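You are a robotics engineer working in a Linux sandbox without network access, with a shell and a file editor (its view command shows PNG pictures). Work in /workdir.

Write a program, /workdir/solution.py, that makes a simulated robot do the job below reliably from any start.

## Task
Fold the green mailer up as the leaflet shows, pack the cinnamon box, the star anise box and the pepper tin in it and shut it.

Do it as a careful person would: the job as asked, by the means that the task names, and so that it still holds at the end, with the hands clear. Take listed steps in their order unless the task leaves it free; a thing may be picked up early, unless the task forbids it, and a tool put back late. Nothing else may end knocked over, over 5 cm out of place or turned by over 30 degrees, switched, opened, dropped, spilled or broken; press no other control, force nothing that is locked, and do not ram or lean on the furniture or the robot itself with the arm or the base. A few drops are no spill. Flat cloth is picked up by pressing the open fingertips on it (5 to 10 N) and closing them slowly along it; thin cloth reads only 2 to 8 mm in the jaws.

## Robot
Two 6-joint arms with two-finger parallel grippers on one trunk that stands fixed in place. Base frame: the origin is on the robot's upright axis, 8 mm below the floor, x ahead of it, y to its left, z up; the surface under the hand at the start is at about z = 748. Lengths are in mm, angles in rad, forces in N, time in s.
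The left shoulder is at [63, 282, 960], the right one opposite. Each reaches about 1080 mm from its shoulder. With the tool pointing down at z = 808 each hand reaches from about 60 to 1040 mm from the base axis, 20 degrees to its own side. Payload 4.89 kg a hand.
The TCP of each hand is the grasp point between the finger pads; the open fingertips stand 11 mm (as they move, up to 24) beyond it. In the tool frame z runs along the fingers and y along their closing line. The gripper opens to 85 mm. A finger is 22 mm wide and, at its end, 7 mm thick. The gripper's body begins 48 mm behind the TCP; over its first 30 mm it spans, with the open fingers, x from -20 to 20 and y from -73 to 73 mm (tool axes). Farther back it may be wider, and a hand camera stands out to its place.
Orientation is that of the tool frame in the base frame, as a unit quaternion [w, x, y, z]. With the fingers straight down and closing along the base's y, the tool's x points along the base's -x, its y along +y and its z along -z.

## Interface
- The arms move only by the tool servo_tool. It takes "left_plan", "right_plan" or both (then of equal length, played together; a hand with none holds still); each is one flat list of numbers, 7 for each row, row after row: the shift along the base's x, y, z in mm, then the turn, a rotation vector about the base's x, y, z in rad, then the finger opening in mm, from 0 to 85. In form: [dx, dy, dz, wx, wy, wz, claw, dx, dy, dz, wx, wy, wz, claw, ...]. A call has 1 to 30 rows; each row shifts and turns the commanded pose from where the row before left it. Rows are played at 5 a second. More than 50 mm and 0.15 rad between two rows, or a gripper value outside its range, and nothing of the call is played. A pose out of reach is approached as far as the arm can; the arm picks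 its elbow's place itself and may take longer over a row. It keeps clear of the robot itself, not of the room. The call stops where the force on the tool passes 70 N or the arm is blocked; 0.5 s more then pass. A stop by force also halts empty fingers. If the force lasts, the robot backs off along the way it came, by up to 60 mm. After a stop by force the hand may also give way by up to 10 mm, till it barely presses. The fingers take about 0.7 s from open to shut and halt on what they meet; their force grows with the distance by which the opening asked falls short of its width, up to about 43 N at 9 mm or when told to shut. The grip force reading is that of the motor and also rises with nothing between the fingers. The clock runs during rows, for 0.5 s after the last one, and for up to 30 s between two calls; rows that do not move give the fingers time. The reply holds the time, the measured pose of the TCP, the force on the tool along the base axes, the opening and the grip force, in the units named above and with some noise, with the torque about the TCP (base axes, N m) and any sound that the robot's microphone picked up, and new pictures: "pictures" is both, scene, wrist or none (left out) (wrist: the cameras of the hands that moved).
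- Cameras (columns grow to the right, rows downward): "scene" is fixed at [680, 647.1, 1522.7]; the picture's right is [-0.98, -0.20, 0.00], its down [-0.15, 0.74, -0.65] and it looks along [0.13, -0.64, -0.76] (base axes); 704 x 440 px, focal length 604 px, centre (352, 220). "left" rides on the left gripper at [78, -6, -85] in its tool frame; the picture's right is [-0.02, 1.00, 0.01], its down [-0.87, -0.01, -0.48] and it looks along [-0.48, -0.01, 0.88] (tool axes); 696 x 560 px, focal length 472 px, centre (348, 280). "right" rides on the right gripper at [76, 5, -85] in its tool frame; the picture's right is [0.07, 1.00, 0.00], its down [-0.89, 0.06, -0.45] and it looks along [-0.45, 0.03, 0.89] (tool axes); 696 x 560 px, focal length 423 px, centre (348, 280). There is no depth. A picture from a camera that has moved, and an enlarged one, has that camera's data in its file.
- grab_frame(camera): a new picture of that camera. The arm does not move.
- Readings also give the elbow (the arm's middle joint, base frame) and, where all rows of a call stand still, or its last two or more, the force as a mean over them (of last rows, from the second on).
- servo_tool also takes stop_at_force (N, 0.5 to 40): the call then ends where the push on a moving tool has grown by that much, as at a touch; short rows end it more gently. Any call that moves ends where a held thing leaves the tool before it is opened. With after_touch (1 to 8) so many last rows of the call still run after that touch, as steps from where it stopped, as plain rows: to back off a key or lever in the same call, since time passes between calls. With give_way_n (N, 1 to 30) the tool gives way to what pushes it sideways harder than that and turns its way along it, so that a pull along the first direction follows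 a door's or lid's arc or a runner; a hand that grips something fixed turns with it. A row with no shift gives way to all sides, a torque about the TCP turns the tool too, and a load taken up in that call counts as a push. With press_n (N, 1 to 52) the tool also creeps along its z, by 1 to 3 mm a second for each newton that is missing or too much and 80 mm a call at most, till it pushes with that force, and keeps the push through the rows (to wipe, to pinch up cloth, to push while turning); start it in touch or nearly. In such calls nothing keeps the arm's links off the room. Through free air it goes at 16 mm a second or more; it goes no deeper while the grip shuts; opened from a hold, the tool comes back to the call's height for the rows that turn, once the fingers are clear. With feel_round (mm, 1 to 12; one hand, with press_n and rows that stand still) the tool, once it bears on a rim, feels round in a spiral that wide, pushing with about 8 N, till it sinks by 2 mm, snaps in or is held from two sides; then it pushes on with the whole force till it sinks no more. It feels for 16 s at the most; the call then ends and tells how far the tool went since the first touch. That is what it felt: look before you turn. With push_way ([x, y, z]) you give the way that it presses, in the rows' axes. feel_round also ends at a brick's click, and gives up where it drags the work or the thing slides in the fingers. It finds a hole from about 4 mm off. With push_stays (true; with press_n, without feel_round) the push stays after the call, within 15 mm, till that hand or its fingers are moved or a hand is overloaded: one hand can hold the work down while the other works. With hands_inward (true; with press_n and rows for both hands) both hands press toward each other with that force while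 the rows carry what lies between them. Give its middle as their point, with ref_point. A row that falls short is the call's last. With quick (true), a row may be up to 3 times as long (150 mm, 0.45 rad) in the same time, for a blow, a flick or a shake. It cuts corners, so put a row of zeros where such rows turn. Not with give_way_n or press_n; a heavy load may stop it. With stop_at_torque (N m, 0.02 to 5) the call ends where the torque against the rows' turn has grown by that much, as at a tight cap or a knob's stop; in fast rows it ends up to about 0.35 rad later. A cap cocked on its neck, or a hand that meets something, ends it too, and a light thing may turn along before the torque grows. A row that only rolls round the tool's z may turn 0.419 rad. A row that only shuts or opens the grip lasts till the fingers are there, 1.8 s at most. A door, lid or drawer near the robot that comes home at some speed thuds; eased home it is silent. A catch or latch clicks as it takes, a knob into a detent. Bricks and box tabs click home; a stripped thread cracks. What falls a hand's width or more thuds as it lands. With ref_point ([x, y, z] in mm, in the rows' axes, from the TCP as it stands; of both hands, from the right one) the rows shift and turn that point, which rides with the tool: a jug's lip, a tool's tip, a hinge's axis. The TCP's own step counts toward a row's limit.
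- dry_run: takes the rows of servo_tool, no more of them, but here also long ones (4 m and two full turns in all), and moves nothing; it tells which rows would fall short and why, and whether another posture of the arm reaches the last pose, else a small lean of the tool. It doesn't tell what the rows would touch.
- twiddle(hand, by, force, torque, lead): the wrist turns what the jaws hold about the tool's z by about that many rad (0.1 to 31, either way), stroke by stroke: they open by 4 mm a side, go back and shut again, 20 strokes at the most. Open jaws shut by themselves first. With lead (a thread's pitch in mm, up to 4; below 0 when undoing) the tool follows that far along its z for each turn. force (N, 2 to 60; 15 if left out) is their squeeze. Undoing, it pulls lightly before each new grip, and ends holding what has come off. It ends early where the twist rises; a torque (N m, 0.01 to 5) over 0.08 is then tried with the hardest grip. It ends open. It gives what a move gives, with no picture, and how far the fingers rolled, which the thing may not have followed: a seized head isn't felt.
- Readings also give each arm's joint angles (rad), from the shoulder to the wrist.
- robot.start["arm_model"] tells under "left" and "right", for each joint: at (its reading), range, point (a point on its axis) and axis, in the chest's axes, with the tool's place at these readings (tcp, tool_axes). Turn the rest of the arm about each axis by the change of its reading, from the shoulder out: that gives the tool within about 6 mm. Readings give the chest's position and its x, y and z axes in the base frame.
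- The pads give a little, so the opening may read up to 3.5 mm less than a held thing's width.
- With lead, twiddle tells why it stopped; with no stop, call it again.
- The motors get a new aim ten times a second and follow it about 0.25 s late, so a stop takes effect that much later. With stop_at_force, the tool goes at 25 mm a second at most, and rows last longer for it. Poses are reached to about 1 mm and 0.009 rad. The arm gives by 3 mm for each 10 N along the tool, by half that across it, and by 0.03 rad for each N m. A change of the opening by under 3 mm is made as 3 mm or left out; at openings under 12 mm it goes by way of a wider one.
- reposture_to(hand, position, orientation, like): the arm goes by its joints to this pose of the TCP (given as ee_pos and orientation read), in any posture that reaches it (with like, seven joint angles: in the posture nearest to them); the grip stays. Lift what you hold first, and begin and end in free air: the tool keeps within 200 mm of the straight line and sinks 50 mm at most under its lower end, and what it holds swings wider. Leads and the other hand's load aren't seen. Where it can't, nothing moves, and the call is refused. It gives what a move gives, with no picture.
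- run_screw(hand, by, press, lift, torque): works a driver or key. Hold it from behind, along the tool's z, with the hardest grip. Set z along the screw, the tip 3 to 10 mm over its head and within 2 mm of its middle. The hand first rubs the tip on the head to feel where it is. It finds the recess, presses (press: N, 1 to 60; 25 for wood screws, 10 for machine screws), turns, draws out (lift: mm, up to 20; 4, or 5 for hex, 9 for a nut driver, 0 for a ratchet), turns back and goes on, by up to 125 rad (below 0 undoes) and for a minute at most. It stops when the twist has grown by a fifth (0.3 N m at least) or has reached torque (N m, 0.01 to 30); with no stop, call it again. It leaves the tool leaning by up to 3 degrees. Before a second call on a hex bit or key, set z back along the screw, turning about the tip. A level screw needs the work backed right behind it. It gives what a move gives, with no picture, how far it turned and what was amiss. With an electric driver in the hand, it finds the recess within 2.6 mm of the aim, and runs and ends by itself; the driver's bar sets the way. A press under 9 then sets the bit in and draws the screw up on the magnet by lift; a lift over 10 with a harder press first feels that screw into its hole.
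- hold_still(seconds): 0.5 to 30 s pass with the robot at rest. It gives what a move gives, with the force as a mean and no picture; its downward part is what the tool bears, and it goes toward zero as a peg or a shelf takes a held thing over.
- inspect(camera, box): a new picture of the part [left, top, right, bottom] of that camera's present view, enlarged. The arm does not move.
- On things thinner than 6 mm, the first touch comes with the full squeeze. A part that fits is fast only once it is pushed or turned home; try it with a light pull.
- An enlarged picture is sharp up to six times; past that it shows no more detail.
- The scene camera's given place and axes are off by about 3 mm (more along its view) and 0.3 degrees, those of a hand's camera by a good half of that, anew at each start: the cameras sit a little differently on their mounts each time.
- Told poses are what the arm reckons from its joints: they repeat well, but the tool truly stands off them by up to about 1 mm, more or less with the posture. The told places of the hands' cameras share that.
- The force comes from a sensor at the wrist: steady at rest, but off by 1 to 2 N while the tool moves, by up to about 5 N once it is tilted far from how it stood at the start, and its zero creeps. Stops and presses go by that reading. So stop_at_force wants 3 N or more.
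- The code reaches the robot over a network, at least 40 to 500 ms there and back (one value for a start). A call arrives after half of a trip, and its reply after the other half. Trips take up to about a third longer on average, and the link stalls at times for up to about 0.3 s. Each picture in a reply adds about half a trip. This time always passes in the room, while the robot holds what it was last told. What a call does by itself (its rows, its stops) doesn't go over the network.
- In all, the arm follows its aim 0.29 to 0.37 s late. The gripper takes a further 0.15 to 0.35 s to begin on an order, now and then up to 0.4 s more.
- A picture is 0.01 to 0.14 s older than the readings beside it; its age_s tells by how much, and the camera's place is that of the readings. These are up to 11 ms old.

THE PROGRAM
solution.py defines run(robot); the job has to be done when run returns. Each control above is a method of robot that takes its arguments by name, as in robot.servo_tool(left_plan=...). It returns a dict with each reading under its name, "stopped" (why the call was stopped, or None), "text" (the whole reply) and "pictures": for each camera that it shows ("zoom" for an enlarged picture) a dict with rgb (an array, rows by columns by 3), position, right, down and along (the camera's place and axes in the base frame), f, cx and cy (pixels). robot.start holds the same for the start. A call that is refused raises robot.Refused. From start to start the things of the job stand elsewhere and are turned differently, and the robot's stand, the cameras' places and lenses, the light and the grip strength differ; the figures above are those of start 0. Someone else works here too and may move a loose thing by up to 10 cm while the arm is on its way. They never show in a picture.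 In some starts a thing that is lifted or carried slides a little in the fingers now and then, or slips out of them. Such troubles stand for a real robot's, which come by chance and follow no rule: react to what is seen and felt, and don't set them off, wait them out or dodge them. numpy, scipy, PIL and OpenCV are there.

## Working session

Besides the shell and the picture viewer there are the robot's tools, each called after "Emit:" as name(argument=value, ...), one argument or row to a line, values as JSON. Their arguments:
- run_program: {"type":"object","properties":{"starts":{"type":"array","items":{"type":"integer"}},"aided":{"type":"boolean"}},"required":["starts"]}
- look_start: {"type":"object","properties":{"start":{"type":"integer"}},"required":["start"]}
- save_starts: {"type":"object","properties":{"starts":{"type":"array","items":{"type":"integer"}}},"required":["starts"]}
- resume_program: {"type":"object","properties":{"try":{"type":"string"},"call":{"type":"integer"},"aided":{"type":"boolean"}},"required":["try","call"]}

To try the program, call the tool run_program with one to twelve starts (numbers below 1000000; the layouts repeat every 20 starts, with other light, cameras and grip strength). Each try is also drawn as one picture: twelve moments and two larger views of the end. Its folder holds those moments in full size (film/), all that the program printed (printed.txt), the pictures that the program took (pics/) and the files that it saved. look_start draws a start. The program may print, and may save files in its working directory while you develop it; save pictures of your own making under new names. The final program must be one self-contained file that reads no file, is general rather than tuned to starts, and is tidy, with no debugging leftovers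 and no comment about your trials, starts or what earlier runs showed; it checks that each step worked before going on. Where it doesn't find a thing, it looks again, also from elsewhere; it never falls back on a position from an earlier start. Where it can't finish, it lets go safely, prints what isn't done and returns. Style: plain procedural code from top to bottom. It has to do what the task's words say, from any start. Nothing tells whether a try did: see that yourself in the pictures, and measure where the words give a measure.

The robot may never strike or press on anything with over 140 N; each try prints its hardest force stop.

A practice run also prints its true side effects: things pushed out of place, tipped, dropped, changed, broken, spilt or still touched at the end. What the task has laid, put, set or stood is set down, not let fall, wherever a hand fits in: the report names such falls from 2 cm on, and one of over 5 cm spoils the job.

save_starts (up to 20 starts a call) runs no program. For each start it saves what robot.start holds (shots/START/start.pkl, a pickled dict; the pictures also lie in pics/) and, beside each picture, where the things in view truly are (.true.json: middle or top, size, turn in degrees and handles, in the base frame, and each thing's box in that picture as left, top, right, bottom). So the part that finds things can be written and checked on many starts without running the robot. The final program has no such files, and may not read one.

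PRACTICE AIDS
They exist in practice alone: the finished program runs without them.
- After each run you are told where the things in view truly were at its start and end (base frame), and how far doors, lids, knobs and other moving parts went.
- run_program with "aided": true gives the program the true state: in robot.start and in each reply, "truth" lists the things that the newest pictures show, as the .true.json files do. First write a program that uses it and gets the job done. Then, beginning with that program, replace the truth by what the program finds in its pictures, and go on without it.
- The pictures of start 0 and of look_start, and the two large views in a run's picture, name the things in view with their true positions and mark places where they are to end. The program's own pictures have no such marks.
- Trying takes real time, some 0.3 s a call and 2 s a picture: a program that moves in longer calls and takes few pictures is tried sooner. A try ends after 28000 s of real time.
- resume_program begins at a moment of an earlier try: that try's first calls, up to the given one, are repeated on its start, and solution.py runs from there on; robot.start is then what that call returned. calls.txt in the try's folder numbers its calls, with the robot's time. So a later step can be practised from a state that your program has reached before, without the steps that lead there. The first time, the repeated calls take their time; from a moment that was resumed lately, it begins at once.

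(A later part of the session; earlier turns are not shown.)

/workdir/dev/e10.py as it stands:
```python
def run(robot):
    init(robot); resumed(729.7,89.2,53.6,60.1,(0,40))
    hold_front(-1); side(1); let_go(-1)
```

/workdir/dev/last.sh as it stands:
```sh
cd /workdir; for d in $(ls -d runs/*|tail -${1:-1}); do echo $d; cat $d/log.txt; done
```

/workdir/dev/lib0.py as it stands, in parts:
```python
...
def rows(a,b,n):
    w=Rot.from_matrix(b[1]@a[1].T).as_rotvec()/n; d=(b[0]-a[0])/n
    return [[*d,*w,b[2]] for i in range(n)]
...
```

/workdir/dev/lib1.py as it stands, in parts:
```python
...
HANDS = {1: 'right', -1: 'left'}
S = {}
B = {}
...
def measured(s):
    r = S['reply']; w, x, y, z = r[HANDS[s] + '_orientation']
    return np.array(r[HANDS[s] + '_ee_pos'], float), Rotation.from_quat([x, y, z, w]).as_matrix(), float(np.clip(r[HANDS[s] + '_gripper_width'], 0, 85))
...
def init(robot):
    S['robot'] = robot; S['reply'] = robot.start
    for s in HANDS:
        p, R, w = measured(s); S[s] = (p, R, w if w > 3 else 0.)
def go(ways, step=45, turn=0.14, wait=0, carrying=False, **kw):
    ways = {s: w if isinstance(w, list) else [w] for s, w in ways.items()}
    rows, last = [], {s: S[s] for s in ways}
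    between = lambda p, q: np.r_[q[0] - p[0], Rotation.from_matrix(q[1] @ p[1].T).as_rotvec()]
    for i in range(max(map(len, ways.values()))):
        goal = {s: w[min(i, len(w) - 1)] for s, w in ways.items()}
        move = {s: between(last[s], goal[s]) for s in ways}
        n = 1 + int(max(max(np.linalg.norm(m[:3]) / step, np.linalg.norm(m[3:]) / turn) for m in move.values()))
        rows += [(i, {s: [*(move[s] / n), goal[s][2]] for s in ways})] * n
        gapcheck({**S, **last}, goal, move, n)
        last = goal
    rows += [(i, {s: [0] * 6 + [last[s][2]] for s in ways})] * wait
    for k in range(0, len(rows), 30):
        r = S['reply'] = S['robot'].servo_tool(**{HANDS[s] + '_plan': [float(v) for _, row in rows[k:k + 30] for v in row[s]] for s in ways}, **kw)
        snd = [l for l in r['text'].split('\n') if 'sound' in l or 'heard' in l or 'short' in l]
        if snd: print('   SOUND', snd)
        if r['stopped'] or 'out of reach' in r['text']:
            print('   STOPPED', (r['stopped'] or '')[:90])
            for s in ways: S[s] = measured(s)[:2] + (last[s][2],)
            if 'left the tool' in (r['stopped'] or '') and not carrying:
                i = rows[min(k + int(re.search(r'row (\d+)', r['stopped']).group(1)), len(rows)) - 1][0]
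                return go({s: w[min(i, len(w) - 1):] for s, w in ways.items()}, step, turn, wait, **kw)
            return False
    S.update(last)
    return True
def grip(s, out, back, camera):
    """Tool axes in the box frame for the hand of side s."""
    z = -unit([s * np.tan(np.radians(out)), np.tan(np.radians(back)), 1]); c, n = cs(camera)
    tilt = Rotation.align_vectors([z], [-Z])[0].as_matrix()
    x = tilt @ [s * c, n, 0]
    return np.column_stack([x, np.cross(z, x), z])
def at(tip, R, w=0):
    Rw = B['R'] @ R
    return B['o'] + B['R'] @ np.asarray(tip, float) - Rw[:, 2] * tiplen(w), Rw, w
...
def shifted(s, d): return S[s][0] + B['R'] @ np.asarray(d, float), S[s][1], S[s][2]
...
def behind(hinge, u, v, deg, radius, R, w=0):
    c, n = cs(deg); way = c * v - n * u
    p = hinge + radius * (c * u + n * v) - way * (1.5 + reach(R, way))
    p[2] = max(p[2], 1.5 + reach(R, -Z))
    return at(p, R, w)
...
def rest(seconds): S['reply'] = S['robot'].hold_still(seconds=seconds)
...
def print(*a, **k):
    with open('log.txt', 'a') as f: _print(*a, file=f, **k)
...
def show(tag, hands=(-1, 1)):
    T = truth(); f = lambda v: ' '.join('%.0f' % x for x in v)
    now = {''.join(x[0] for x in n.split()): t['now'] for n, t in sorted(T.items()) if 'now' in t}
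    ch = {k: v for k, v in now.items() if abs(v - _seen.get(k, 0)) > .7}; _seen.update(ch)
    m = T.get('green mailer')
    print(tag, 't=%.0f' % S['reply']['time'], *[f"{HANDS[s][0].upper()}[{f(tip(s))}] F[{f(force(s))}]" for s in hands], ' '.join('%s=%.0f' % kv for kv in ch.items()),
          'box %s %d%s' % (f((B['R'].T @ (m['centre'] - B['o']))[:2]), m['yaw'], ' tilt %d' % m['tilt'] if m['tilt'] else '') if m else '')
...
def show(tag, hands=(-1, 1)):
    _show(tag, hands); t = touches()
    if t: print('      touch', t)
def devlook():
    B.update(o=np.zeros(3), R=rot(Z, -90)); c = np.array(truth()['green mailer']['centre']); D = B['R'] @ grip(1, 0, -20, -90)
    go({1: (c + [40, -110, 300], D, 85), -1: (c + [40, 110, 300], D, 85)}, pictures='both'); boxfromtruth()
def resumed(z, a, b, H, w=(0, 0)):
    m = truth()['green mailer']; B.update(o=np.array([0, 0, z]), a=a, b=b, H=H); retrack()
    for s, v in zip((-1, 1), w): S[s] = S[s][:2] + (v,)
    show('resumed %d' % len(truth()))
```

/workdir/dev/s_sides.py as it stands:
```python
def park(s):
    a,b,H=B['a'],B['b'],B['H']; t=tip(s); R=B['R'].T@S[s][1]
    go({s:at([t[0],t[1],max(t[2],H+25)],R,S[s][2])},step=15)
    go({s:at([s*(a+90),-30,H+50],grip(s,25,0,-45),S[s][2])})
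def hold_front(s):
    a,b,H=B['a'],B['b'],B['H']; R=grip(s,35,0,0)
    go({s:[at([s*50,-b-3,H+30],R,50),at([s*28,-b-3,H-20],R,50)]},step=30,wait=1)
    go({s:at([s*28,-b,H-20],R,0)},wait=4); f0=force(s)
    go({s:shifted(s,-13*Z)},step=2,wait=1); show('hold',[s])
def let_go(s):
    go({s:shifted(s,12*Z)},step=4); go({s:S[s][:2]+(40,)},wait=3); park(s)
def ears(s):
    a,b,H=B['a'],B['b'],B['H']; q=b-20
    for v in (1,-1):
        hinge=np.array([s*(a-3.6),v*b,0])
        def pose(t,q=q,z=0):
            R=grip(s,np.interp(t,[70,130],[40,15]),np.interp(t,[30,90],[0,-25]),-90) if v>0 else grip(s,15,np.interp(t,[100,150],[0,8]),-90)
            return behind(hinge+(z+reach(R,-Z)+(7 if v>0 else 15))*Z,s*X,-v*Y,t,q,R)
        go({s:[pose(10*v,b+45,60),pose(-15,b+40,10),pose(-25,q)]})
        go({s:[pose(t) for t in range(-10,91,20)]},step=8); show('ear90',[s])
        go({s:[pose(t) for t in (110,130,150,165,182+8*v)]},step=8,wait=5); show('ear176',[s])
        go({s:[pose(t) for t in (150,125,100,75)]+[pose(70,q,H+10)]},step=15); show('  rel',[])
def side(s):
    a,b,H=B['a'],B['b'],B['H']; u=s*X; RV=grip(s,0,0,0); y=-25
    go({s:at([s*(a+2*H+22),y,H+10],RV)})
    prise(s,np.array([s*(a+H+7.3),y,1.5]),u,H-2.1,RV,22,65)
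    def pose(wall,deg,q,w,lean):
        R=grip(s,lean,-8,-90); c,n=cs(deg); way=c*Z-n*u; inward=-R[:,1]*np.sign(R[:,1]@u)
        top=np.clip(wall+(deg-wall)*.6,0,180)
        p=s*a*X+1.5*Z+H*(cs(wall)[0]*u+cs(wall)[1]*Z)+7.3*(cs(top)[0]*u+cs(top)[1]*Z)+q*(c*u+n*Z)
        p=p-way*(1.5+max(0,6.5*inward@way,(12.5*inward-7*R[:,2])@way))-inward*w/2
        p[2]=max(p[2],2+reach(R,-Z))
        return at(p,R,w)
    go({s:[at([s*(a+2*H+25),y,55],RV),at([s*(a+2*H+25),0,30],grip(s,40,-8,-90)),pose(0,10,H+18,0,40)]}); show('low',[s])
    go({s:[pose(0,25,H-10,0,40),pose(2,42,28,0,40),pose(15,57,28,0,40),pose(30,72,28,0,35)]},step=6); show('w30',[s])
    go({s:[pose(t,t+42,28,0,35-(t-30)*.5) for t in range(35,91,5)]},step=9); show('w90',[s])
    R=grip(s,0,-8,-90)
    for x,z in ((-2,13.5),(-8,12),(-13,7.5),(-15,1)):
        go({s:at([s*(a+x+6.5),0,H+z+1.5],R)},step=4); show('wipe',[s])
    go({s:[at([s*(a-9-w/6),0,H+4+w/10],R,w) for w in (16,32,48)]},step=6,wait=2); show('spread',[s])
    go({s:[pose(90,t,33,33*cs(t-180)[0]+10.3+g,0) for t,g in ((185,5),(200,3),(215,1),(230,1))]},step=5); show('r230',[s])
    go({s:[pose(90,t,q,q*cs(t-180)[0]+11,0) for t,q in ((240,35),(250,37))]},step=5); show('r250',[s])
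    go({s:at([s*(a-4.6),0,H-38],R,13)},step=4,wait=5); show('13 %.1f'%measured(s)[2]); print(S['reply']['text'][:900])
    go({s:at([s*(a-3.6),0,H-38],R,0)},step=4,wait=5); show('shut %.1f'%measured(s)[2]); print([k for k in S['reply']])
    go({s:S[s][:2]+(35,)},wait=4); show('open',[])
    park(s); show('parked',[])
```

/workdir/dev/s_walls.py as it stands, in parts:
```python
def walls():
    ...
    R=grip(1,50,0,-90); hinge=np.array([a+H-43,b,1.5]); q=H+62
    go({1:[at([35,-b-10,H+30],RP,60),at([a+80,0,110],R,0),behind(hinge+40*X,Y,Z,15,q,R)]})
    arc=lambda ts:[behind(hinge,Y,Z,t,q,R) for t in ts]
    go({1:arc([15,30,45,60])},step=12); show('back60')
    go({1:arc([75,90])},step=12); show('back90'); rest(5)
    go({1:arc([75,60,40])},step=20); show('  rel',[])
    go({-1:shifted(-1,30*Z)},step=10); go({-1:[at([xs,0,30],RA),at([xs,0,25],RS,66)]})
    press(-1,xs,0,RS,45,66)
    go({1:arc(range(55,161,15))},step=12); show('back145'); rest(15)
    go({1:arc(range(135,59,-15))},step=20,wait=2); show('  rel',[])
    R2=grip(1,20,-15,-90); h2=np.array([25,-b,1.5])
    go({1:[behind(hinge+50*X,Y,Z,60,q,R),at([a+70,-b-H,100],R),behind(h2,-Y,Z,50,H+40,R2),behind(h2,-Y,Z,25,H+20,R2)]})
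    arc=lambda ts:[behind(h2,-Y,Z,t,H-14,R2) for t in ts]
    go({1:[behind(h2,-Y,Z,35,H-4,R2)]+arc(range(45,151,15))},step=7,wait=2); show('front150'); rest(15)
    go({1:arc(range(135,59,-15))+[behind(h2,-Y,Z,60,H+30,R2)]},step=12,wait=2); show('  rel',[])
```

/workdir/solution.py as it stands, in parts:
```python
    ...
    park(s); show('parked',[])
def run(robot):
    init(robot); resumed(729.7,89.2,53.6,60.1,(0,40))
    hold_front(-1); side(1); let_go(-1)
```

```bash
cd /workdir && sh dev/last.sh
```

```text
runs/025_start9
resumed 16 t=256 L[-179 -29 110] F[-1 0 0] R[181 -31 111] F[-1 0 -1] lfe=94 llw=-2 rbe=85 rfe=94 rlw=1 box 0 0 -100
hold t=264 L[-29 -53 41] F[-1 -6 34] bw=69 fw=90 lbe=90 box -1 -0 -100
in 5.1 t=273 L[-29 -52 41] F[-13 -6 32] R[226 -25 1] F[21 0 12]  box 0 0 -100
prised t=278 L[-29 -52 41] F[-13 -6 32] R[192 -25 49] F[2 0 1] riw=52 row=1 rwt=13 box 0 0 -100
  rel t=280 riw=24 row=0 rwt=-0 box 0 0 -100
low t=285 R[236 0 7] F[-1 1 -1]  box 0 0 -100
w30 t=289 R[165 0 61] F[1 0 -2] riw=36 row=30 rwt=7 box -0 1 -100
w90 t=295 R[72 0 93] F[1 -0 -0] rbe=90 row=90 box -0 1 -100
wipe t=297 R[93 -0 76] F[0 -0 2] rbe=89 riw=32 row=89 rwt=5 box -0 1 -100
wipe t=298 R[89 -0 74] F[6 -2 2] rbe=91 rfe=103 riw=35 row=91 rwt=12 box -0 1 -100
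wipe t=300 R[84 0 72] F[7 -2 8] rbe=93 rfe=113 riw=37 rwt=33 box -0 1 -100
wipe t=301 R[81 -0 69] F[7 -3 14] rbe=97 riw=36 rwt=59 box -1 1 -100
spread t=303 R[71 -0 69] F[0 0 1] rbe=94 rfe=97 riw=40 rwt=51 box -1 1 -100
   STOPPED stopped in row 8 (right hand): the held thing left the tool; the commanded pose is now the
r230 t=307 R[76 0 38] F[-0 0 2] fw=89 rbe=89 rfe=94 riw=82 row=88 rwt=60 box -0 1 -100
r250 t=309 R[79 0 28] F[-1 1 5] rfe=93 riw=103 row=89 rwt=55 box -0 1 -100
13 16.3 t=312 L[-28 -52 40] F[2 0 -0] R[83 1 25] F[-4 -2 10] bw=68 rbe=89 rfe=90 riw=115 row=90 box -0 1 -100
time: 311.6
left_ee_pos: [542.9, 68.9, 790.0]
left_orientation: [0.2, 0.732, 0.609, -0.231]
left_ft_force: [-0.3, -2.3, -0.3]
left_mean force: [-0.95, -1.94, 0.03]
left_wrist_torque: [-0.19, -0.01, 0.08]
left_gripper_width: 2.9
left_grasp_force: 36.1
left_joint angles: [0.15, 0.559, 0.0, 2.026, 2.576, 0.949, -1.606]
left_elbow: [281.8, 379.0, 1320.0]
right_ee_pos: [569.7, -63.4, 778.9]
right_orientation: [0.073, 0.09, 0.993, -0.003]
right_ft_force: [-0.9, 3.9, 9.6]
right_mean force: [-0.28, 3.98, 9.1]
right_wrist_torque: [0.12, 0.12, -0.08]
right_gripper_width: 16.3
right_grasp_force: 12.8
right_joint angles: [0.422, 0.593, 0.0, 1.874, 2.592, 1.646, 0.599]
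right_elbow: [274.2, -315.9, 1312.0]
right joints allow a turn about the tool's z of: [2.443, -3.665]
chest position: [-0.2, -0.1, 960.0]
chest axes: [[1.0, 0.0, 0.0002], [0.0, 1.0, 0.0], [-0.0002, 0.0, 1.0]]
shut 9.6 t=314 L[-29 -52 40] F[-1 0 -0] R[85 0 24] F[-0 -1 8] rbe=90 riw=123 row=90 rwt=56 box -0 1 -100
['stopped', 'text', 'time', 'left_ee_pos', 'left_orientation', 'left_ft_force', 'left_mean force', 'left_wrist_torque', 'left_gripper_width', 'left_grasp_force', 'left_joint angles', 'left_elbow', 'right_ee_pos', 'right_orientation', 'right_ft_force', 'right_mean force', 'right_wrist_torque', 'right_gripper_width', 'right_grasp_force', 'right_joint angles', 'right_elbow', "right joints allow a turn about the tool's z of", 'chest position', 'chest axes', 'truth', 'pictures']
open t=316 riw=117 rwt=41 box 1 1 -100
parked t=321 rbe=84 riw=69 row=48 rwt=31 box -0 2 -100
```

```bash
cd /workdir && python3 - <<'E'
s=open('dev/s_sides.py').read()
s=s.replace("((-2,13.5),(-8,12),(-13,7.5),(-15,1)):","((-2,13.5),(-8,12),(-13,7.5),(-15,1),(-15,-4),(-14,-8)):").replace("step=4); show('wipe'","step=4,wait=2); show('wipe'")
s=s.replace("; print(S['reply']['text'][:900])","").replace("; print([k for k in S['reply']])","")
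open('dev/s_sides.py','w').write(s)
s=open('dev/lib1.py').read()
old=s[s.index("            for s in ways: S[s] = measured"):s.index("            return False")]
new='''            goals = {s: [S[s]] for s in HANDS}
            for s in HANDS: S[s] = measured(s)[:2] + (last.get(s, S[s])[2],)
            if 'left the tool' in (r['stopped'] or '') and not carrying:
                i = rows[min(k + int(re.search(r'row (\\d+)', r['stopped']).group(1)), len(rows)) - 1][0]
                return go({**goals, **{s: w[min(i, len(w) - 1):] for s, w in ways.items()}}, step, turn, wait, **kw)
'''
s=s.replace(old,new)
open('dev/lib1.py','w').write(s)
E
cat dev/lib1.py dev/s_walls.py dev/s_sides.py dev/e10.py > solution.py
```

```text
(no output)
```

Emit:
resume_program(
  try="023_start9",
  call=87,
  aided=true,
)

```text
start 9: the program ran to its end; ended at 335 s after 32 calls; force stops 0; side effects: none; picture: runs/026_start9/film.png
truly, at the start (base frame, mm): green mailer middle [584.0, 18.0, 732.0], turned -100.0 degrees; cinnamon box middle [738.0, 213.0, 739.0], turned 139.0 degrees; green mailer inside top [589.0, 18.0, 733.0], turned -100.0 degrees; star anise box middle [603.0, 369.0, 739.0], turned 61.0 degrees; pepper tin middle [618.0, -360.0, 739.0], turned 90.0 degrees; green mailer left inner wall middle [618.0, 202.0, 732.0], turned to -0.0 degrees (shut 90.0, open 0.0); green mailer left wall top middle [612.0, 170.0, 732.0], turned to -0.0 degrees (shut 90.0, open 0.0); green mailer left outer wall middle [606.0, 136.0, 732.0], turned to -0.0 degrees (shut 90.0, open 0.0); green mailer left front ear middle [523.0, 141.0, 732.0], turned to -0.0 degrees (shut 90.0, open 0.0); green mailer left back ear middle [685.0, 111.0, 732.0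], turned to 0.0 degrees (shut 90.0, open 0.0); green mailer right inner wall middle [551.0, -165.0, 732.0], turned to -0.0 degrees (shut 90.0, open 0.0); green mailer right wall top middle [557.0, -133.0, 732.0], turned to -0.0 degrees (shut 90.0, open 0.0); green mailer right outer wall middle [563.0, -100.0, 732.0], turned to -0.0 degrees (shut 90.0, open 0.0); green mailer right front ear middle [484.0, -74.0, 732.0], turned to -0.0 degrees (shut 90.0, open 0.0); green mailer right back ear middle [646.0, -104.0, 732.0], turned to 0.0 degrees (shut 90.0, open 0.0); green mailer front wall middle [502.0, 33.0, 732.0], turned to 0.0 degrees (shut 90.0, open 0.0)
truly, at the end (base frame, mm): green mailer middle [588.0, 18.0, 732.0], turned -100.0 degrees; cinnamon box middle [738.0, 213.0, 739.0], turned 139.0 degrees; green mailer inside top [592.0, 17.0, 733.0], turned -100.0 degrees; star anise box middle [603.0, 369.0, 739.0], turned 61.0 degrees; green mailer right wall top middle [566.0, -107.0, 783.0], turned to 37.2 degrees (shut 90.0, open 0.0); green mailer right inner wall middle [571.0, -80.0, 797.0], turned to 70.6 degrees (shut 90.0, open 0.0); green mailer left inner wall middle [620.0, 201.0, 732.0], turned to 0.4 degrees (shut 90.0, open 0.0); green mailer right outer wall middle [569.0, -89.0, 756.0], turned to 52.1 degrees (shut 90.0, open 0.0); green mailer left wall top middle [614.0, 169.0, 732.0], turned to -0.5 degrees (shut 90.0, open 0.0); green mailer right front ear middle [541.0, -61.0, 762.0], turned to 90.0 degrees (shut 90.0, open 0.0); green mailer left front ear middle [571.0, 106.0, 762.0], turned to 93.7 degrees (shut 90.0, open 0.0); green mailer left outer wall middle [609.0, 136.0, 732.0], turned to 0.3 degrees (shut 90.0, open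 0.0); green mailer right back ear middle [615.0, -77.0, 767.0], turned to 83.9 degrees (shut 90.0, open 0.0); green mailer left back ear middle [645.0, 95.0, 767.0], turned to 89.7 degrees (shut 90.0, open 0.0); green mailer right lid wing middle [666.0, -98.0, 837.0], turned to 1.4 degrees (shut 90.0, open 0.0); green mailer left lid wing middle [702.0, 100.0, 836.0], turned to -1.4 degrees (shut 90.0, open 0.0)
truly, parts that move: green mailer left inner wall turns from 90 (shut) to 0 (open) degrees: -0 at the start, -0 to 0.5 on the way, 0.4 at the end; green mailer left wall top turns from 90 (shut) to 0 (open) degrees: -0 at the start, -0.5 to -0 on the way, -0.5 at the end; green mailer left outer wall turns from 90 (shut) to 0 (open) degrees: -0 at the start, -0 to 0.5 on the way, 0.3 at the end; green mailer left front ear turns from 90 (shut) to 0 (open) degrees: -0 at the start, -0 to 93.8 on the way, 93.7 at the end; green mailer left back ear turns from 90 (shut) to 0 (open) degrees: 0 at the start, 0 to 89.7 on the way, 89.7 at the end; green mailer right inner wall turns from 90 (shut) to 0 (open) degrees: -0 at the start, -0 to 123 on the way, 70.6 at the end; green mailer right wall top turns from 90 (shut) to 0 (open) degrees: -0 at the start, -0 to 70.3 on the way, 37.2 at the end; green mailer right outer wall turns from 90 (shut) to 0 (open) degrees: -0 at the start, -0 to 91.1 on the way, 52.1 at the end
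```

```bash
cd /workdir && sh dev/last.sh | tail -n +9
```

```text
w90 t=295 R[71 0 93] F[2 -0 0] rbe=90 row=90 rwt=8 box -0 1 -100
wipe t=298 R[94 0 76] F[0 0 1] rbe=89 riw=31 row=89 rwt=5 box -0 1 -100
wipe t=300 R[89 0 74] F[5 1 2] rbe=92 rfe=107 riw=35 row=91 rwt=12 box -0 1 -100
wipe t=301 R[85 0 72] F[8 -0 7] rbe=93 rfe=113 riw=37 rwt=32 box -0 1 -100
wipe t=303 R[81 0 68] F[6 -2 14] rbe=97 riw=36 rwt=60 box -0 1 -100
wipe t=304 R[81 0 68] F[7 -2 24] rbe=99 riw=34 rwt=66 box -1 1 -100
wipe t=306 R[81 0 67] F[4 -3 30] rbe=101 riw=32 rwt=70 box -1 1 -100
spread t=308 R[72 -0 69] F[1 0 0] rbe=94 rfe=94 riw=34 rwt=57 box -1 1 -100
r230 t=311 R[75 -0 40] F[-1 1 4] bw=69 riw=78 row=90 rwt=62 box -1 1 -100
r250 t=313 R[79 -0 31] F[1 -1 9] rbe=90 riw=101 row=89 rwt=56 box -1 1 -100
   STOPPED stopped in row 3 (right hand): the held thing left the tool; the commanded pose is now the
13 16.0 t=317 L[-29 -52 40] F[-4 -6 36] R[82 1 25] F[-6 2 5] rfe=90 riw=115 rwt=55 box -1 1 -100
shut 9.3 t=319 L[-29 -51 40] F[-4 -5 37] R[85 1 24] F[-1 1 4] bw=68 riw=123 row=90 rwt=56 box -1 1 -100
open t=323 riw=116 row=90 rwt=43 box -1 1 -100
parked t=327 rbe=84 riw=71 row=52 rwt=37 box -0 1 -100
```

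```bash
cd /workdir && python3 - <<'E'
s=open('dev/s_sides.py').read()
s=s.replace("def side(s):","""def square(s):
    a,b,H=B['a'],B['b'],B['H']; R=grip(s,50,0,-90); hinge=np.array([s*(a+H-43),b,1.5]); q=H+62
    go({s:[at([s*(a+80),0,110],R),behind(hinge+s*45*X,Y,Z,58,q,R),behind(hinge,Y,Z,58,q,R)]})
    go({s:[behind(hinge,Y,Z,t,q,R) for t in (70,82,94,100)]},step=12,wait=5); show('square',[s])
    go({s:[behind(hinge,Y,Z,85,q,R),behind(hinge+s*45*X,Y,Z,80,q,R)]},step=12,wait=2); show('  rel',[])
    go({s:at([s*(a+100),0,110],R)})
def side(s):""")
s=s.replace("(-15,1),(-15,-4),(-14,-8))","(-15,1),(-14,-7))").replace("((-2,13.5),(-8,12),","((-4,13.5),")
open('dev/s_sides.py','w').write(s)
open('dev/e11.py','w').write('''def run(robot):
    init(robot); devlook(); walls(); park(1); park(-1)
    hold_front(-1); ears(1); park(1); let_go(-1)
    hold_front(1); ears(-1); square(-1); side(-1); let_go(1)
''')
E
cat dev/lib1.py dev/s_walls.py dev/s_sides.py dev/e11.py > solution.py
```

```text
(no output)
```

Emit:
run_program(
  starts=[9],
  aided=true,
)

```text
start 9: the program ran to its end; ended at 329 s after 113 calls; force stops 2, the hardest at 79 N; side effects: none; picture: runs/027_start9/film.png
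truly, at the start (base frame, mm): green mailer middle [584.0, 18.0, 732.0], turned -100.0 degrees; cinnamon box middle [738.0, 213.0, 739.0], turned 139.0 degrees; green mailer inside top [589.0, 18.0, 733.0], turned -100.0 degrees; star anise box middle [603.0, 369.0, 739.0], turned 61.0 degrees; pepper tin middle [618.0, -360.0, 739.0], turned 90.0 degrees; green mailer left inner wall middle [618.0, 202.0, 732.0], turned to -0.0 degrees (shut 90.0, open 0.0); green mailer left wall top middle [612.0, 170.0, 732.0], turned to -0.0 degrees (shut 90.0, open 0.0); green mailer left outer wall middle [606.0, 136.0, 732.0], turned to -0.0 degrees (shut 90.0, open 0.0); green mailer left front ear middle [523.0, 141.0, 732.0], turned to -0.0 degrees (shut 90.0, open 0.0); green mailer left back ear middle [685.0, 111.0, 732.0], turned to 0.0 degrees (shut 90.0, open 0.0); green mailer right inner wall middle [551.0, -165.0, 732.0], turned to -0.0 degrees (shut 90.0, open 0.0); green mailer right wall top middle [557.0, -133.0, 732.0], turned to -0.0 degrees (shut 90.0, open 0.0); green mailer right outer wall middle [563.0, -100.0, 732.0], turned to -0.0 degrees (shut 90.0, open 0.0); green mailer right front ear middle [484.0, -74.0, 732.0], turned to -0.0 degrees (shut 90.0, open 0.0); green mailer right back ear middle [646.0, -104.0, 732.0], turned to 0.0 degrees (shut 90.0, open 0.0); green mailer front wall middle [502.0, 33.0, 732.0], turned to 0.0 degrees (shut 90.0, open 0.0)
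truly, at the end (base frame, mm): green mailer middle [588.0, 19.0, 732.0], turned -100.0 degrees; cinnamon box middle [738.0, 213.0, 739.0], turned 139.0 degrees; green mailer inside top [592.0, 18.0, 733.0], turned -100.0 degrees; star anise box middle [603.0, 369.0, 739.0], turned 61.0 degrees; green mailer left inner wall middle [612.0, 154.0, 803.0], turned to 59.1 degrees (shut 90.0, open 0.0); green mailer left wall top middle [612.0, 156.0, 772.0], turned to 0.3 degrees (shut 90.0, open 0.0); green mailer right inner wall middle [555.0, -165.0, 732.0], turned to -0.0 degrees (shut 90.0, open 0.0); green mailer right lid wing middle [636.0, -90.0, 845.0], turned to 24.8 degrees (shut 90.0, open 0.0); green mailer left outer wall middle [607.0, 130.0, 751.0], turned to 38.7 degrees (shut 90.0, open 0.0); green mailer right wall top middle [561.0, -133.0, 732.0], turned to 0.0 degrees (shut 90.0, open 0.0); green mailer left lid wing middle [680.0, 104.0, 843.0], turned to -1.0 degrees (shut 90.0, open 0.0); green mailer left front ear middle [569.0, 107.0, 763.0], turned to 93.7 degrees (shut 90.0, open 0.0); green mailer right front ear middle [540.0, -59.0, 763.0], turned to 93.5 degrees (shut 90.0, open 0.0); green mailer right outer wall middle [567.0, -99.0, 732.0], turned to 0.2 degrees (shut 90.0, open 0.0); green mailer left back ear middle [639.0, 99.0, 765.0], turned to 84.4 degrees (shut 90.0, open 0.0); green mailer right back ear middle [609.0, -71.0, 765.0], turned to 93.5 degrees (shut 90.0, open 0.0)
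truly, parts that move: green mailer left inner wall turns from 90 (shut) to 0 (open) degrees: -0 at the start, -0 to 110 on the way, 59.1 at the end; green mailer left wall top turns from 90 (shut) to 0 (open) degrees: -0 at the start, -0.6 to 12.2 on the way, 0.3 at the end; green mailer left outer wall turns from 90 (shut) to 0 (open) degrees: -0 at the start, -0.2 to 86.7 on the way, 38.7 at the end; green mailer left front ear turns from 90 (shut) to 0 (open) degrees: -0 at the start, -8.6 to 172 on the way, 93.7 at the end; green mailer left back ear turns from 90 (shut) to 0 (open) degrees: 0 at the start, -5.1 to 172 on the way, 84.4 at the end; green mailer right inner wall turns from 90 (shut) to 0 (open) degrees: -0 at the start, -0 to -0 on the way, -0 at the end; green mailer right wall top turns from 90 (shut) to 0 (open) degrees: -0 at the start, -0 to -0 on the way, 0 at the end; green mailer right outer wall turns from 90 (shut) to 0 (open) degrees: -0 at the start, -0 to 1.2 on the way, 0.2 at the end
```

```bash
cd /workdir && sh dev/last.sh | tail -n +13
```

```text
press 34 t=76 L[-56 0 4] F[0 -7 34]  box 1 2 -100
back60 t=86 L[-56 1 4] F[-4 -5 36] R[107 128 101] F[-0 1 -4] bw=58 fw=51 l=6 rlw=13 box -1 5 -99
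back90 t=88 L[-56 1 4] F[-3 -4 36] R[107 68 124] F[-1 2 -3] bw=87 rlw=8 box -1 5 -99
  rel t=96 bw=47 l=1 rlw=2 box 0 5 -99
      touch r:knuckle-rlw(1)
press 44 t=110 L[-175 1 8] F[5 -7 45] low=-0 box -2 4 -99
back145 t=116 L[-175 1 8] F[5 -7 44] R[108 -57 53] F[-0 1 -0] lbe=-4 rbe=-4 rlw=45 row=0 box -2 4 -99
  rel t=135 bw=81 lbe=-1 l=3 rbe=-1 rlw=25 box -2 4 -99
front150 t=145 L[-176 2 8] F[4 -3 43] R[25 -16 33] F[-1 -6 4] fw=140 lfe=-6 rfe=-6 box -3 9 -98
  rel t=165 fw=84 lfe=-1 rfe=-1 box -3 9 -98
   STOPPED stopped in row 4 (left hand): the held thing left the tool; the commanded pose is now the 
hold t=181 L[-27 -53 41] F[2 -5 33] bw=79 fw=90 box 0 -1 -100
ear90 t=188 R[96 20 14] F[-0 -0 -1] bw=82 rbe=88 box 0 -1 -100
ear176 t=192 R[50 46 13] F[1 -2 -0] bw=59 rbe=172 box 0 0 -100
  rel t=196 bw=62 rbe=94 box 0 0 -100
ear90 t=202 R[99 -21 18] F[1 0 -0] rfe=86 box 0 0 -100
ear176 t=206 R[55 -37 19] F[1 4 0] rfe=172 box 0 0 -100
  rel t=209 rfe=94 box 0 0 -100
hold t=227 R[29 -54 41] F[-2 -3 30] bw=63 box 0 -1 -100
ear90 t=233 L[-95 20 15] F[-1 1 -1] bw=81 lbe=89 llw=-2 box 0 0 -100
ear176 t=237 L[-50 46 14] F[-1 -0 0] bw=62 lbe=172 l=2 box 0 0 -100
  rel t=241 lbe=93 box 0 0 -100
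ear90 t=246 L[-97 -20 17] F[-2 -0 0] lfe=90 box 0 0 -100
ear176 t=250 L[-54 -37 19] F[-2 5 -2] fw=90 lfe=172 box 0 0 -100
  rel t=253 lfe=94 box 0 0 -100
square t=260 L[-106 45 125] F[-2 2 1] bw=93 fw=92 llw=7 l=8 box 0 0 -100 tilt 2
  rel t=263 bw=81 fw=90 llw=2 l=4 box 0 0 -100
in 5.8 t=276 L[-227 -24 1] F[-21 -3 11] R[29 -53 40] F[14 -4 26]  box 0 0 -100
prised t=280 L[-195 -24 53] F[-9 -1 12] R[29 -53 39] F[14 -4 25] liw=63 lwt=2 box 0 0 -100
  rel t=283 liw=30 lwt=0 box 0 0 -100
low t=286 L[-236 -0 6] F[-2 0 -1]  box 0 0 -100
w30 t=291 L[-164 -1 60] F[-2 0 -0] liw=45 low=26 lwt=7 box 0 0 -100
w90 t=297 L[-71 -1 92] F[-1 0 0] liw=48 low=87 lwt=8 box 1 0 -100
wipe t=300 L[-90 -1 75] F[-0 1 2] liw=83 low=71 lwt=12 box 1 0 -100
wipe t=302 L[-82 -1 70] F[-1 1 4] liw=95 low=77 box 1 0 -100
wipe t=303 L[-80 -1 66] F[-1 -1 10] lbe=95 liw=104 low=79 box 1 0 -100
wipe t=305 L[-80 -1 65] F[0 -5 26] liw=105 box 1 0 -100
spread t=307 L[-71 -2 69] F[-2 -0 2] lbe=85 liw=100 low=67 lwt=8 box 1 0 -100
r230 t=310 L[-69 -0 58] F[10 -9 44] bw=92 lbe=142 liw=106 llw=-4 low=85 lwt=8 l=2 box 1 0 -100
r250 t=311 L[-66 -0 57] F[25 -12 64] lbe=140 liw=107 lwt=7 box 1 0 -100
   STOPPED stopped in row 2 (left hand): the force on the tool passed its limit at 74 N (the readings
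13 13.1 t=312 L[-65 1 59] F[8 -4 14] R[29 -52 38] F[-4 -0 3] bw=88 lbe=124 llw=-1 low=81 box -0 2 -100
   STOPPED stopped in row 9 (left hand): the force on the tool passed its limit at 79 N (the readings
shut 0.0 t=315 L[-69 2 63] F[-0 -3 6] R[28 -52 38] F[-1 1 -1] bw=85 fw=89 lbe=100 liw=110 low=73 box -0 2 -100
open t=318 lbe=84 low=60 box -2 3 -100
parked t=321 bw=80 liw=59 low=39 lwt=0 box -1 2 -100
```

```bash
cd /workdir && python3 - <<'E'
s=open('dev/s_walls.py').read()
i=s.index("    go({1:arc(range(55,161,15))}")
s=s[:i]+'''    R1=grip(1,25,0,-90); over=lambda ts:[behind(np.array([30,b,1.5]),Y,Z,t,H+12,R1) for t in ts]
    go({1:arc(range(55,116,15))+over([125,138,150,162])},step=12,wait=2); show('back160'); rest(15)
    go({1:over([145,130,115])+arc([100,85])},step=20,wait=2); show('  rel',[])
    R2=grip(1,20,-15,-90); h2=np.array([25,-b,1.5])
    go({1:[behind(hinge+50*X,Y,Z,80,q,R),at([a+70,-b-H,100],R),behind(h2,-Y,Z,50,H+40,R2),behind(h2,-Y,Z,25,H+20,R2)]})
    arc=lambda ts:[behind(h2,-Y,Z,t,H-14,R2) for t in ts]
    go({1:[behind(h2,-Y,Z,35,H-4,R2)]+arc(range(47,168,15))},step=7,wait=2); show('front160'); rest(15)
    go({1:arc(range(150,74,-15))+[behind(h2,-Y,Z,70,H+30,R2)]},step=12,wait=2); show('  rel',[])
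'''
open('dev/s_walls.py','w').write(s)
s=open('dev/s_sides.py').read()
s=s.replace("u,H-2.1,RV,22,65)","u,H-2.1,RV,22,58)")
old=s[s.index("    go({s:[pose(t,t+42,28,0,35-"):s.index("    R=grip(s,0,-8,-90)\n    for x,z")]
new='''    go({s:[pose(t,t+42,28,0,35) for t in (45,60,75,85,70,55,40)]},step=9,wait=1); show('w85',[s])
    under=lambda t,q: behind(s*a*X+1.5*Z,u,Z,t,q,grip(s,np.clip(90-t,0,40),-8,-90))
    go({s:[under(35,H+35),under(25,H+15)]+[under(t,H) for t in (30,45,60,75)]+[under(90,H+8)]},step=8,wait=1); show('w90',[s])
'''
s=s.replace(old,new)
open('dev/s_sides.py','w').write(s)
E
cat dev/lib1.py dev/s_walls.py dev/s_sides.py dev/e11.py > solution.py
```

```text
(no output)
```

Emit:
run_program(
  starts=[9],
  aided=true,
)

```text
start 9: the program ran to its end; ended at 337 s after 116 calls; force stops 0; side effects: none; picture: runs/028_start9/film.png
truly, at the start (base frame, mm): green mailer middle [584.0, 18.0, 732.0], turned -100.0 degrees; cinnamon box middle [738.0, 213.0, 739.0], turned 139.0 degrees; green mailer inside top [589.0, 18.0, 733.0], turned -100.0 degrees; star anise box middle [603.0, 369.0, 739.0], turned 61.0 degrees; pepper tin middle [618.0, -360.0, 739.0], turned 90.0 degrees; green mailer left inner wall middle [618.0, 202.0, 732.0], turned to -0.0 degrees (shut 90.0, open 0.0); green mailer left wall top middle [612.0, 170.0, 732.0], turned to -0.0 degrees (shut 90.0, open 0.0); green mailer left outer wall middle [606.0, 136.0, 732.0], turned to -0.0 degrees (shut 90.0, open 0.0); green mailer left front ear middle [523.0, 141.0, 732.0], turned to -0.0 degrees (shut 90.0, open 0.0); green mailer left back ear middle [685.0, 111.0, 732.0], turned to 0.0 degrees (shut 90.0, open 0.0); green mailer right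 inner wall middle [551.0, -165.0, 732.0], turned to -0.0 degrees (shut 90.0, open 0.0); green mailer right wall top middle [557.0, -133.0, 732.0], turned to -0.0 degrees (shut 90.0, open 0.0); green mailer right outer wall middle [563.0, -100.0, 732.0], turned to -0.0 degrees (shut 90.0, open 0.0); green mailer right front ear middle [484.0, -74.0, 732.0], turned to -0.0 degrees (shut 90.0, open 0.0); green mailer right back ear middle [646.0, -104.0, 732.0], turned to 0.0 degrees (shut 90.0, open 0.0); green mailer front wall middle [502.0, 33.0, 732.0], turned to 0.0 degrees (shut 90.0, open 0.0)
truly, at the end (base frame, mm): green mailer middle [579.0, -3.0, 732.0], turned -100.0 degrees; cinnamon box middle [738.0, 213.0, 739.0], turned 139.0 degrees; green mailer inside top [584.0, -4.0, 733.0], turned -100.0 degrees; star anise box middle [603.0, 369.0, 739.0], turned 61.0 degrees; green mailer left wall top middle [600.0, 116.0, 788.0], turned to 29.6 degrees (shut 90.0, open 0.0); green mailer left inner wall middle [597.0, 92.0, 809.0], turned to 55.0 degrees (shut 90.0, open 0.0); green mailer right front ear middle [531.0, -80.0, 764.0], turned to 93.7 degrees (shut 90.0, open 0.0); green mailer right lid wing middle [643.0, -116.0, 841.0], turned to 1.1 degrees (shut 90.0, open 0.0); green mailer right wall top middle [553.0, -154.0, 733.0], turned to 0.0 degrees (shut 90.0, open 0.0); green mailer right inner wall middle [548.0, -187.0, 733.0], turned to -0.0 degrees (shut 90.0, open 0.0); green mailer right outer wall middle [559.0, -121.0, 732.0], turned to 0.6 degrees (shut 90.0, open 0.0); green mailer right back ear middle [606.0, -94.0, 767.0], turned to 91.7 degrees (shut 90.0, open 0.0); green mailer left outer wall middle [598.0, 100.0, 758.0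], turned to 58.9 degrees (shut 90.0, open 0.0); green mailer left lid wing middle [657.0, 74.0, 844.0], turned to 60.5 degrees (shut 90.0, open 0.0); green mailer left front ear middle [516.0, 100.0, 758.0], turned to -77.3 degrees (shut 90.0, open 0.0); green mailer left back ear middle [636.0, 77.0, 767.0], turned to 82.7 degrees (shut 90.0, open 0.0)
truly, parts that move: green mailer left inner wall turns from 90 (shut) to 0 (open) degrees: -0 at the start, -0 to 89.4 on the way, 55 at the end; green mailer left wall top turns from 90 (shut) to 0 (open) degrees: -0 at the start, -0.5 to 55.8 on the way, 29.6 at the end; green mailer left outer wall turns from 90 (shut) to 0 (open) degrees: -0 at the start, -0.1 to 90.7 on the way, 58.9 at the end; green mailer left front ear turns from 90 (shut) to 0 (open) degrees: -0 at the start, -140 to 0.1 on the way, -77.3 at the end; green mailer left back ear turns from 90 (shut) to 0 (open) degrees: 0 at the start, -45.2 to 172 on the way, 82.7 at the end; green mailer right inner wall turns from 90 (shut) to 0 (open) degrees: -0 at the start, -0 to -0 on the way, -0 at the end; green mailer right wall top turns from 90 (shut) to 0 (open) degrees: -0 at the start, -0 to -0 on the way, 0 at the end; green mailer right outer wall turns from 90 (shut) to 0 (open) degrees: -0 at the start, -0 to 4.5 on the way, 0.6 at the end
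```

```bash
cd /workdir && sh dev/last.sh | tail -n +18
```

```text
press 44 t=109 L[-175 1 8] F[3 -6 44] low=-0 box -2 3 -99
back160 t=117 L[-175 1 8] F[3 -6 44] R[30 -8 38] F[0 7 14] bw=147 fw=36 lbe=-22 l=30 rbe=-22 row=0 box -2 2 -99
  rel t=137 lbe=-24 l=15 rbe=-24 box -2 2 -99
front160 t=147 L[-176 2 8] F[3 -2 43] R[24 -10 28] F[2 -13 25] bw=93 fw=147 lfe=-20 rfe=-20 box -3 11 -97
  rel t=167 fw=95 lfe=-35 rfe=-35 box -3 11 -97
   STOPPED stopped in row 4 (left hand): the held thing left the tool; the commanded pose is now the 
hold t=183 L[-28 -53 41] F[-1 -6 34] bw=91 fw=91 box 0 -1 -100
ear90 t=190 R[96 19 16] F[1 1 -1] bw=90 fw=90 rbe=81 box -6 2 -98
      touch l:knuckle-fw(1)
ear176 t=193 R[51 45 14] F[0 -1 -1] bw=80 rbe=171 box -6 2 -98
      touch l:knuckle-fw(1)
  rel t=197 rbe=92 box -5 2 -98
ear90 t=203 R[98 -22 18] F[1 1 -1] l=14 rfe=79 box -6 3 -100
      touch l:knuckle-fw(1)
ear176 t=206 R[55 -37 20] F[4 6 -0] fw=89 rfe=172 box -5 1 -100
      touch l:knuckle-fw(1)
  rel t=210 rfe=94 box -5 1 -100
      touch l:knuckle-fw(1)
hold t=227 R[28 -54 42] F[-2 -4 30] fw=90 box -2 -1 -100
ear90 t=234 L[-95 20 15] F[-1 1 -1] lbe=85 box 4 2 -102
ear176 t=238 L[-50 46 14] F[-1 -1 0] bw=74 lbe=172 box 3 2 -102
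  rel t=241 lbe=94 box 3 2 -102
ear90 t=247 L[-101 -26 18] F[-15 -19 7] fw=89 lfe=-85 l=14 box 40 22 -131
      touch r:knuckle-fw(1)
ear176 t=251 L[-57 -39 18] F[-15 -8 2] bw=76 fw=93 lfe=-140 box 35 17 -131
      touch r:knuckle-fw(1)
  rel t=254 fw=90 lbe=93 lfe=-77 rbe=92 box -0 1 -100
      touch r:knuckle-fw(1)
square t=260 L[-107 45 125] F[-1 0 -0] bw=93 llw=1 rlw=1 box -1 -0 -100 tilt 1
      touch r:knuckle-fw(1)
  rel t=263  box -1 -0 -100
in 6.3 t=277 L[-228 -25 1] F[-24 -1 9] R[28 -54 34] F[15 0 11]  box -1 -0 -100
prised t=281 L[-202 -25 49] F[-11 -1 12] R[28 -54 34] F[14 -1 14] liw=56 lwt=2 box 0 0 -100
  rel t=284 liw=26 lwt=0 box -1 -1 -100
      touch r:knuckle-fw(1)
low t=288 L[-237 -1 6] F[-1 0 0]  box 0 -1 -100
w30 t=292 L[-165 -1 60] F[-3 1 -0] fw=91 liw=41 low=28 lwt=7 box 0 -1 -100 tilt 1
      touch r:knuckle-fw(1)
w85 t=298 L[-152 -2 72] F[-0 0 -0] liw=29 llw=0 lwt=3 box 20 -2 -100 tilt 4
w90 t=304 L[-103 -1 70] F[-3 0 0] bw=68 liw=42 llw=83 low=67 lwt=8 row=4 box 21 -1 -100 tilt 4
wipe t=306 L[-92 -2 75] F[-3 -0 -0] liw=34 llw=94 low=77 lwt=5 box 21 -1 -100 tilt 4
wipe t=308 L[-83 -2 69] F[-3 0 3] liw=30 llw=111 low=86 lwt=3 box 21 -1 -100 tilt 4
wipe t=309 L[-81 -1 63] F[-2 1 3] liw=31 llw=118 low=88 box 21 -1 -100 tilt 4
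wipe t=311 L[-81 -2 55] F[-2 1 4] liw=33 llw=123 row=4 box 21 -1 -100 tilt 4
spread t=313 L[-73 -2 70] F[-5 1 2] bw=71 lfe=-99 liw=37 llw=69 low=91 lwt=25 box 22 -1 -101 tilt 4
r230 t=316 L[-75 -0 41] F[-0 2 7] fw=89 lbe=94 lfe=-77 liw=53 low=76 lwt=56 row=1 box 22 -2 -100 tilt 2
      touch r:knuckle-fw(0)
r250 t=317 L[-78 -2 39] F[1 -5 24] fw=90 lbe=83 liw=74 low=74 lwt=39 box 21 -1 -100 tilt 1
13 35.2 t=320 L[-78 -1 37] F[12 -5 30] R[27 -55 26] F[-7 3 -3] liw=88 low=76 lwt=27 box 21 -1 -99 tilt 1
shut 35.2 t=322 L[-79 -1 37] F[13 -3 30] R[27 -54 26] F[-8 3 -2] bw=70 liw=89 lwt=26 box 20 -0 -99 tilt 2
      touch r:knuckle-fw(1)
open t=326 fw=89 lbe=85 liw=69 low=72 lwt=42 box 22 -1 -100 tilt 2
      touch r:knuckle-fw(0)
parked t=330 lbe=83 liw=55 low=60 lwt=30 box 22 -1 -100 tilt 2
      touch r:knuckle-fw(0)
```

```bash
cd /workdir && python3 - <<'E'
s=open('dev/s_sides.py').read()
s=s.replace("[pose(10*v,b+45,60),pose(-15,b+40,10),pose(-25,q)]","[pose(10*v,b+45,60),pose(-15,b+40,10),pose(-50,b+25),pose(-52,q)]").replace("range(-10,91,20)","range(-30,91,20)").replace("shifted(s,-13*Z)","shifted(s,-9*Z)").replace("shifted(s,12*Z)","shifted(s,8*Z)")
open('dev/s_sides.py','w').write(s)
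open('dev/e12.py','w').write('''def run(robot):
    init(robot); resumed(729.7,89.2,53.6,60.1); park(1); park(-1)
    hold_front(-1); ears(1); park(1); let_go(-1)
    hold_front(1); ears(-1); square(-1); side(-1); let_go(1)
''')
E
cat dev/lib1.py dev/s_walls.py dev/s_sides.py dev/e12.py > solution.py; sed -n 44,52p runs/028*/calls.txt | cut -c1-100
```

```text
44 116.1 s servo_tool
45 117.3 s servo_tool
46 133.0 s hold_still
47 136.8 s servo_tool
48 140.5 s servo_tool
49 146.8 s servo_tool
50 162.5 s hold_still
51 167.0 s servo_tool
52 168.0 s servo_tool
```

Emit:
resume_program(
  try="028_start9",
  call=51,
  aided=true,
)

```text
start 9: the program ran to its end; ended at 339 s after 64 calls; force stops 0; side effects: none; picture: runs/029_start9/film.png
truly, at the start (base frame, mm): green mailer middle [584.0, 18.0, 732.0], turned -100.0 degrees; cinnamon box middle [738.0, 213.0, 739.0], turned 139.0 degrees; green mailer inside top [589.0, 18.0, 733.0], turned -100.0 degrees; star anise box middle [603.0, 369.0, 739.0], turned 61.0 degrees; pepper tin middle [618.0, -360.0, 739.0], turned 90.0 degrees; green mailer left inner wall middle [618.0, 202.0, 732.0], turned to -0.0 degrees (shut 90.0, open 0.0); green mailer left wall top middle [612.0, 170.0, 732.0], turned to -0.0 degrees (shut 90.0, open 0.0); green mailer left outer wall middle [606.0, 136.0, 732.0], turned to -0.0 degrees (shut 90.0, open 0.0); green mailer left front ear middle [523.0, 141.0, 732.0], turned to -0.0 degrees (shut 90.0, open 0.0); green mailer left back ear middle [685.0, 111.0, 732.0], turned to 0.0 degrees (shut 90.0, open 0.0); green mailer right inner wall middle [551.0, -165.0, 732.0], turned to -0.0 degrees (shut 90.0, open 0.0); green mailer right wall top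 middle [557.0, -133.0, 732.0], turned to -0.0 degrees (shut 90.0, open 0.0); green mailer right outer wall middle [563.0, -100.0, 732.0], turned to -0.0 degrees (shut 90.0, open 0.0); green mailer right front ear middle [484.0, -74.0, 732.0], turned to -0.0 degrees (shut 90.0, open 0.0); green mailer right back ear middle [646.0, -104.0, 732.0], turned to 0.0 degrees (shut 90.0, open 0.0); green mailer front wall middle [502.0, 33.0, 732.0], turned to 0.0 degrees (shut 90.0, open 0.0)
truly, at the end (base frame, mm): green mailer middle [598.0, 21.0, 732.0], turned -97.0 degrees; cinnamon box middle [738.0, 213.0, 739.0], turned 139.0 degrees; green mailer inside top [602.0, 21.0, 733.0], turned -97.0 degrees; star anise box middle [603.0, 369.0, 739.0], turned 61.0 degrees; pepper tin middle [618.0, -360.0, 739.0], turned 90.0 degrees; green mailer left wall top middle [614.0, 147.0, 783.0], turned to 34.0 degrees (shut 90.0, open 0.0); green mailer left inner wall middle [611.0, 121.0, 799.0], turned to 69.3 degrees (shut 90.0, open 0.0); green mailer right inner wall middle [574.0, -164.0, 733.0], turned to 0.2 degrees (shut 90.0, open 0.0); green mailer left lid wing middle [667.0, 102.0, 844.0], turned to 61.1 degrees (shut 90.0, open 0.0); green mailer left outer wall middle [612.0, 129.0, 756.0], turned to 51.7 degrees (shut 90.0, open 0.0); green mailer right lid wing middle [645.0, -77.0, 844.0], turned to 52.8 degrees (shut 90.0, open 0.0); green mailer right wall top middle [578.0, -131.0, 732.0], turned to 0.3 degrees (shut 90.0, open 0.0); green mailer left front ear middle [579.0, 110.0, 761.0], turned to 90.0 degrees (shut 90.0, open 0.0); green mailer right front ear middle [557.0, -58.0, 761.0], turned to 93.8 degrees (shut 90.0, open 0.0); green mailer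 right outer wall middle [582.0, -98.0, 732.0], turned to 0.4 degrees (shut 90.0, open 0.0); green mailer left back ear middle [649.0, 103.0, 766.0], turned to 86.4 degrees (shut 90.0, open 0.0)
truly, parts that move: green mailer left inner wall turns from 90 (shut) to 0 (open) degrees: -0 at the start, -0 to 123.8 on the way, 69.3 at the end; green mailer left wall top turns from 90 (shut) to 0 (open) degrees: -0 at the start, -0.5 to 65.7 on the way, 34 at the end; green mailer left outer wall turns from 90 (shut) to 0 (open) degrees: -0 at the start, -0.1 to 91.1 on the way, 51.7 at the end; green mailer left front ear turns from 90 (shut) to 0 (open) degrees: -0 at the start, -64.1 to 172 on the way, 90 at the end; green mailer left back ear turns from 90 (shut) to 0 (open) degrees: 0 at the start, -45.2 to 172 on the way, 86.4 at the end; green mailer right inner wall turns from 90 (shut) to 0 (open) degrees: -0 at the start, -0 to 0.2 on the way, 0.2 at the end; green mailer right wall top turns from 90 (shut) to 0 (open) degrees: -0 at the start, -0 to 0.3 on the way, 0.3 at the end; green mailer right outer wall turns from 90 (shut) to 0 (open) degrees: -0 at the start, -0 to 1.1 on the way, 0.4 at the end
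```

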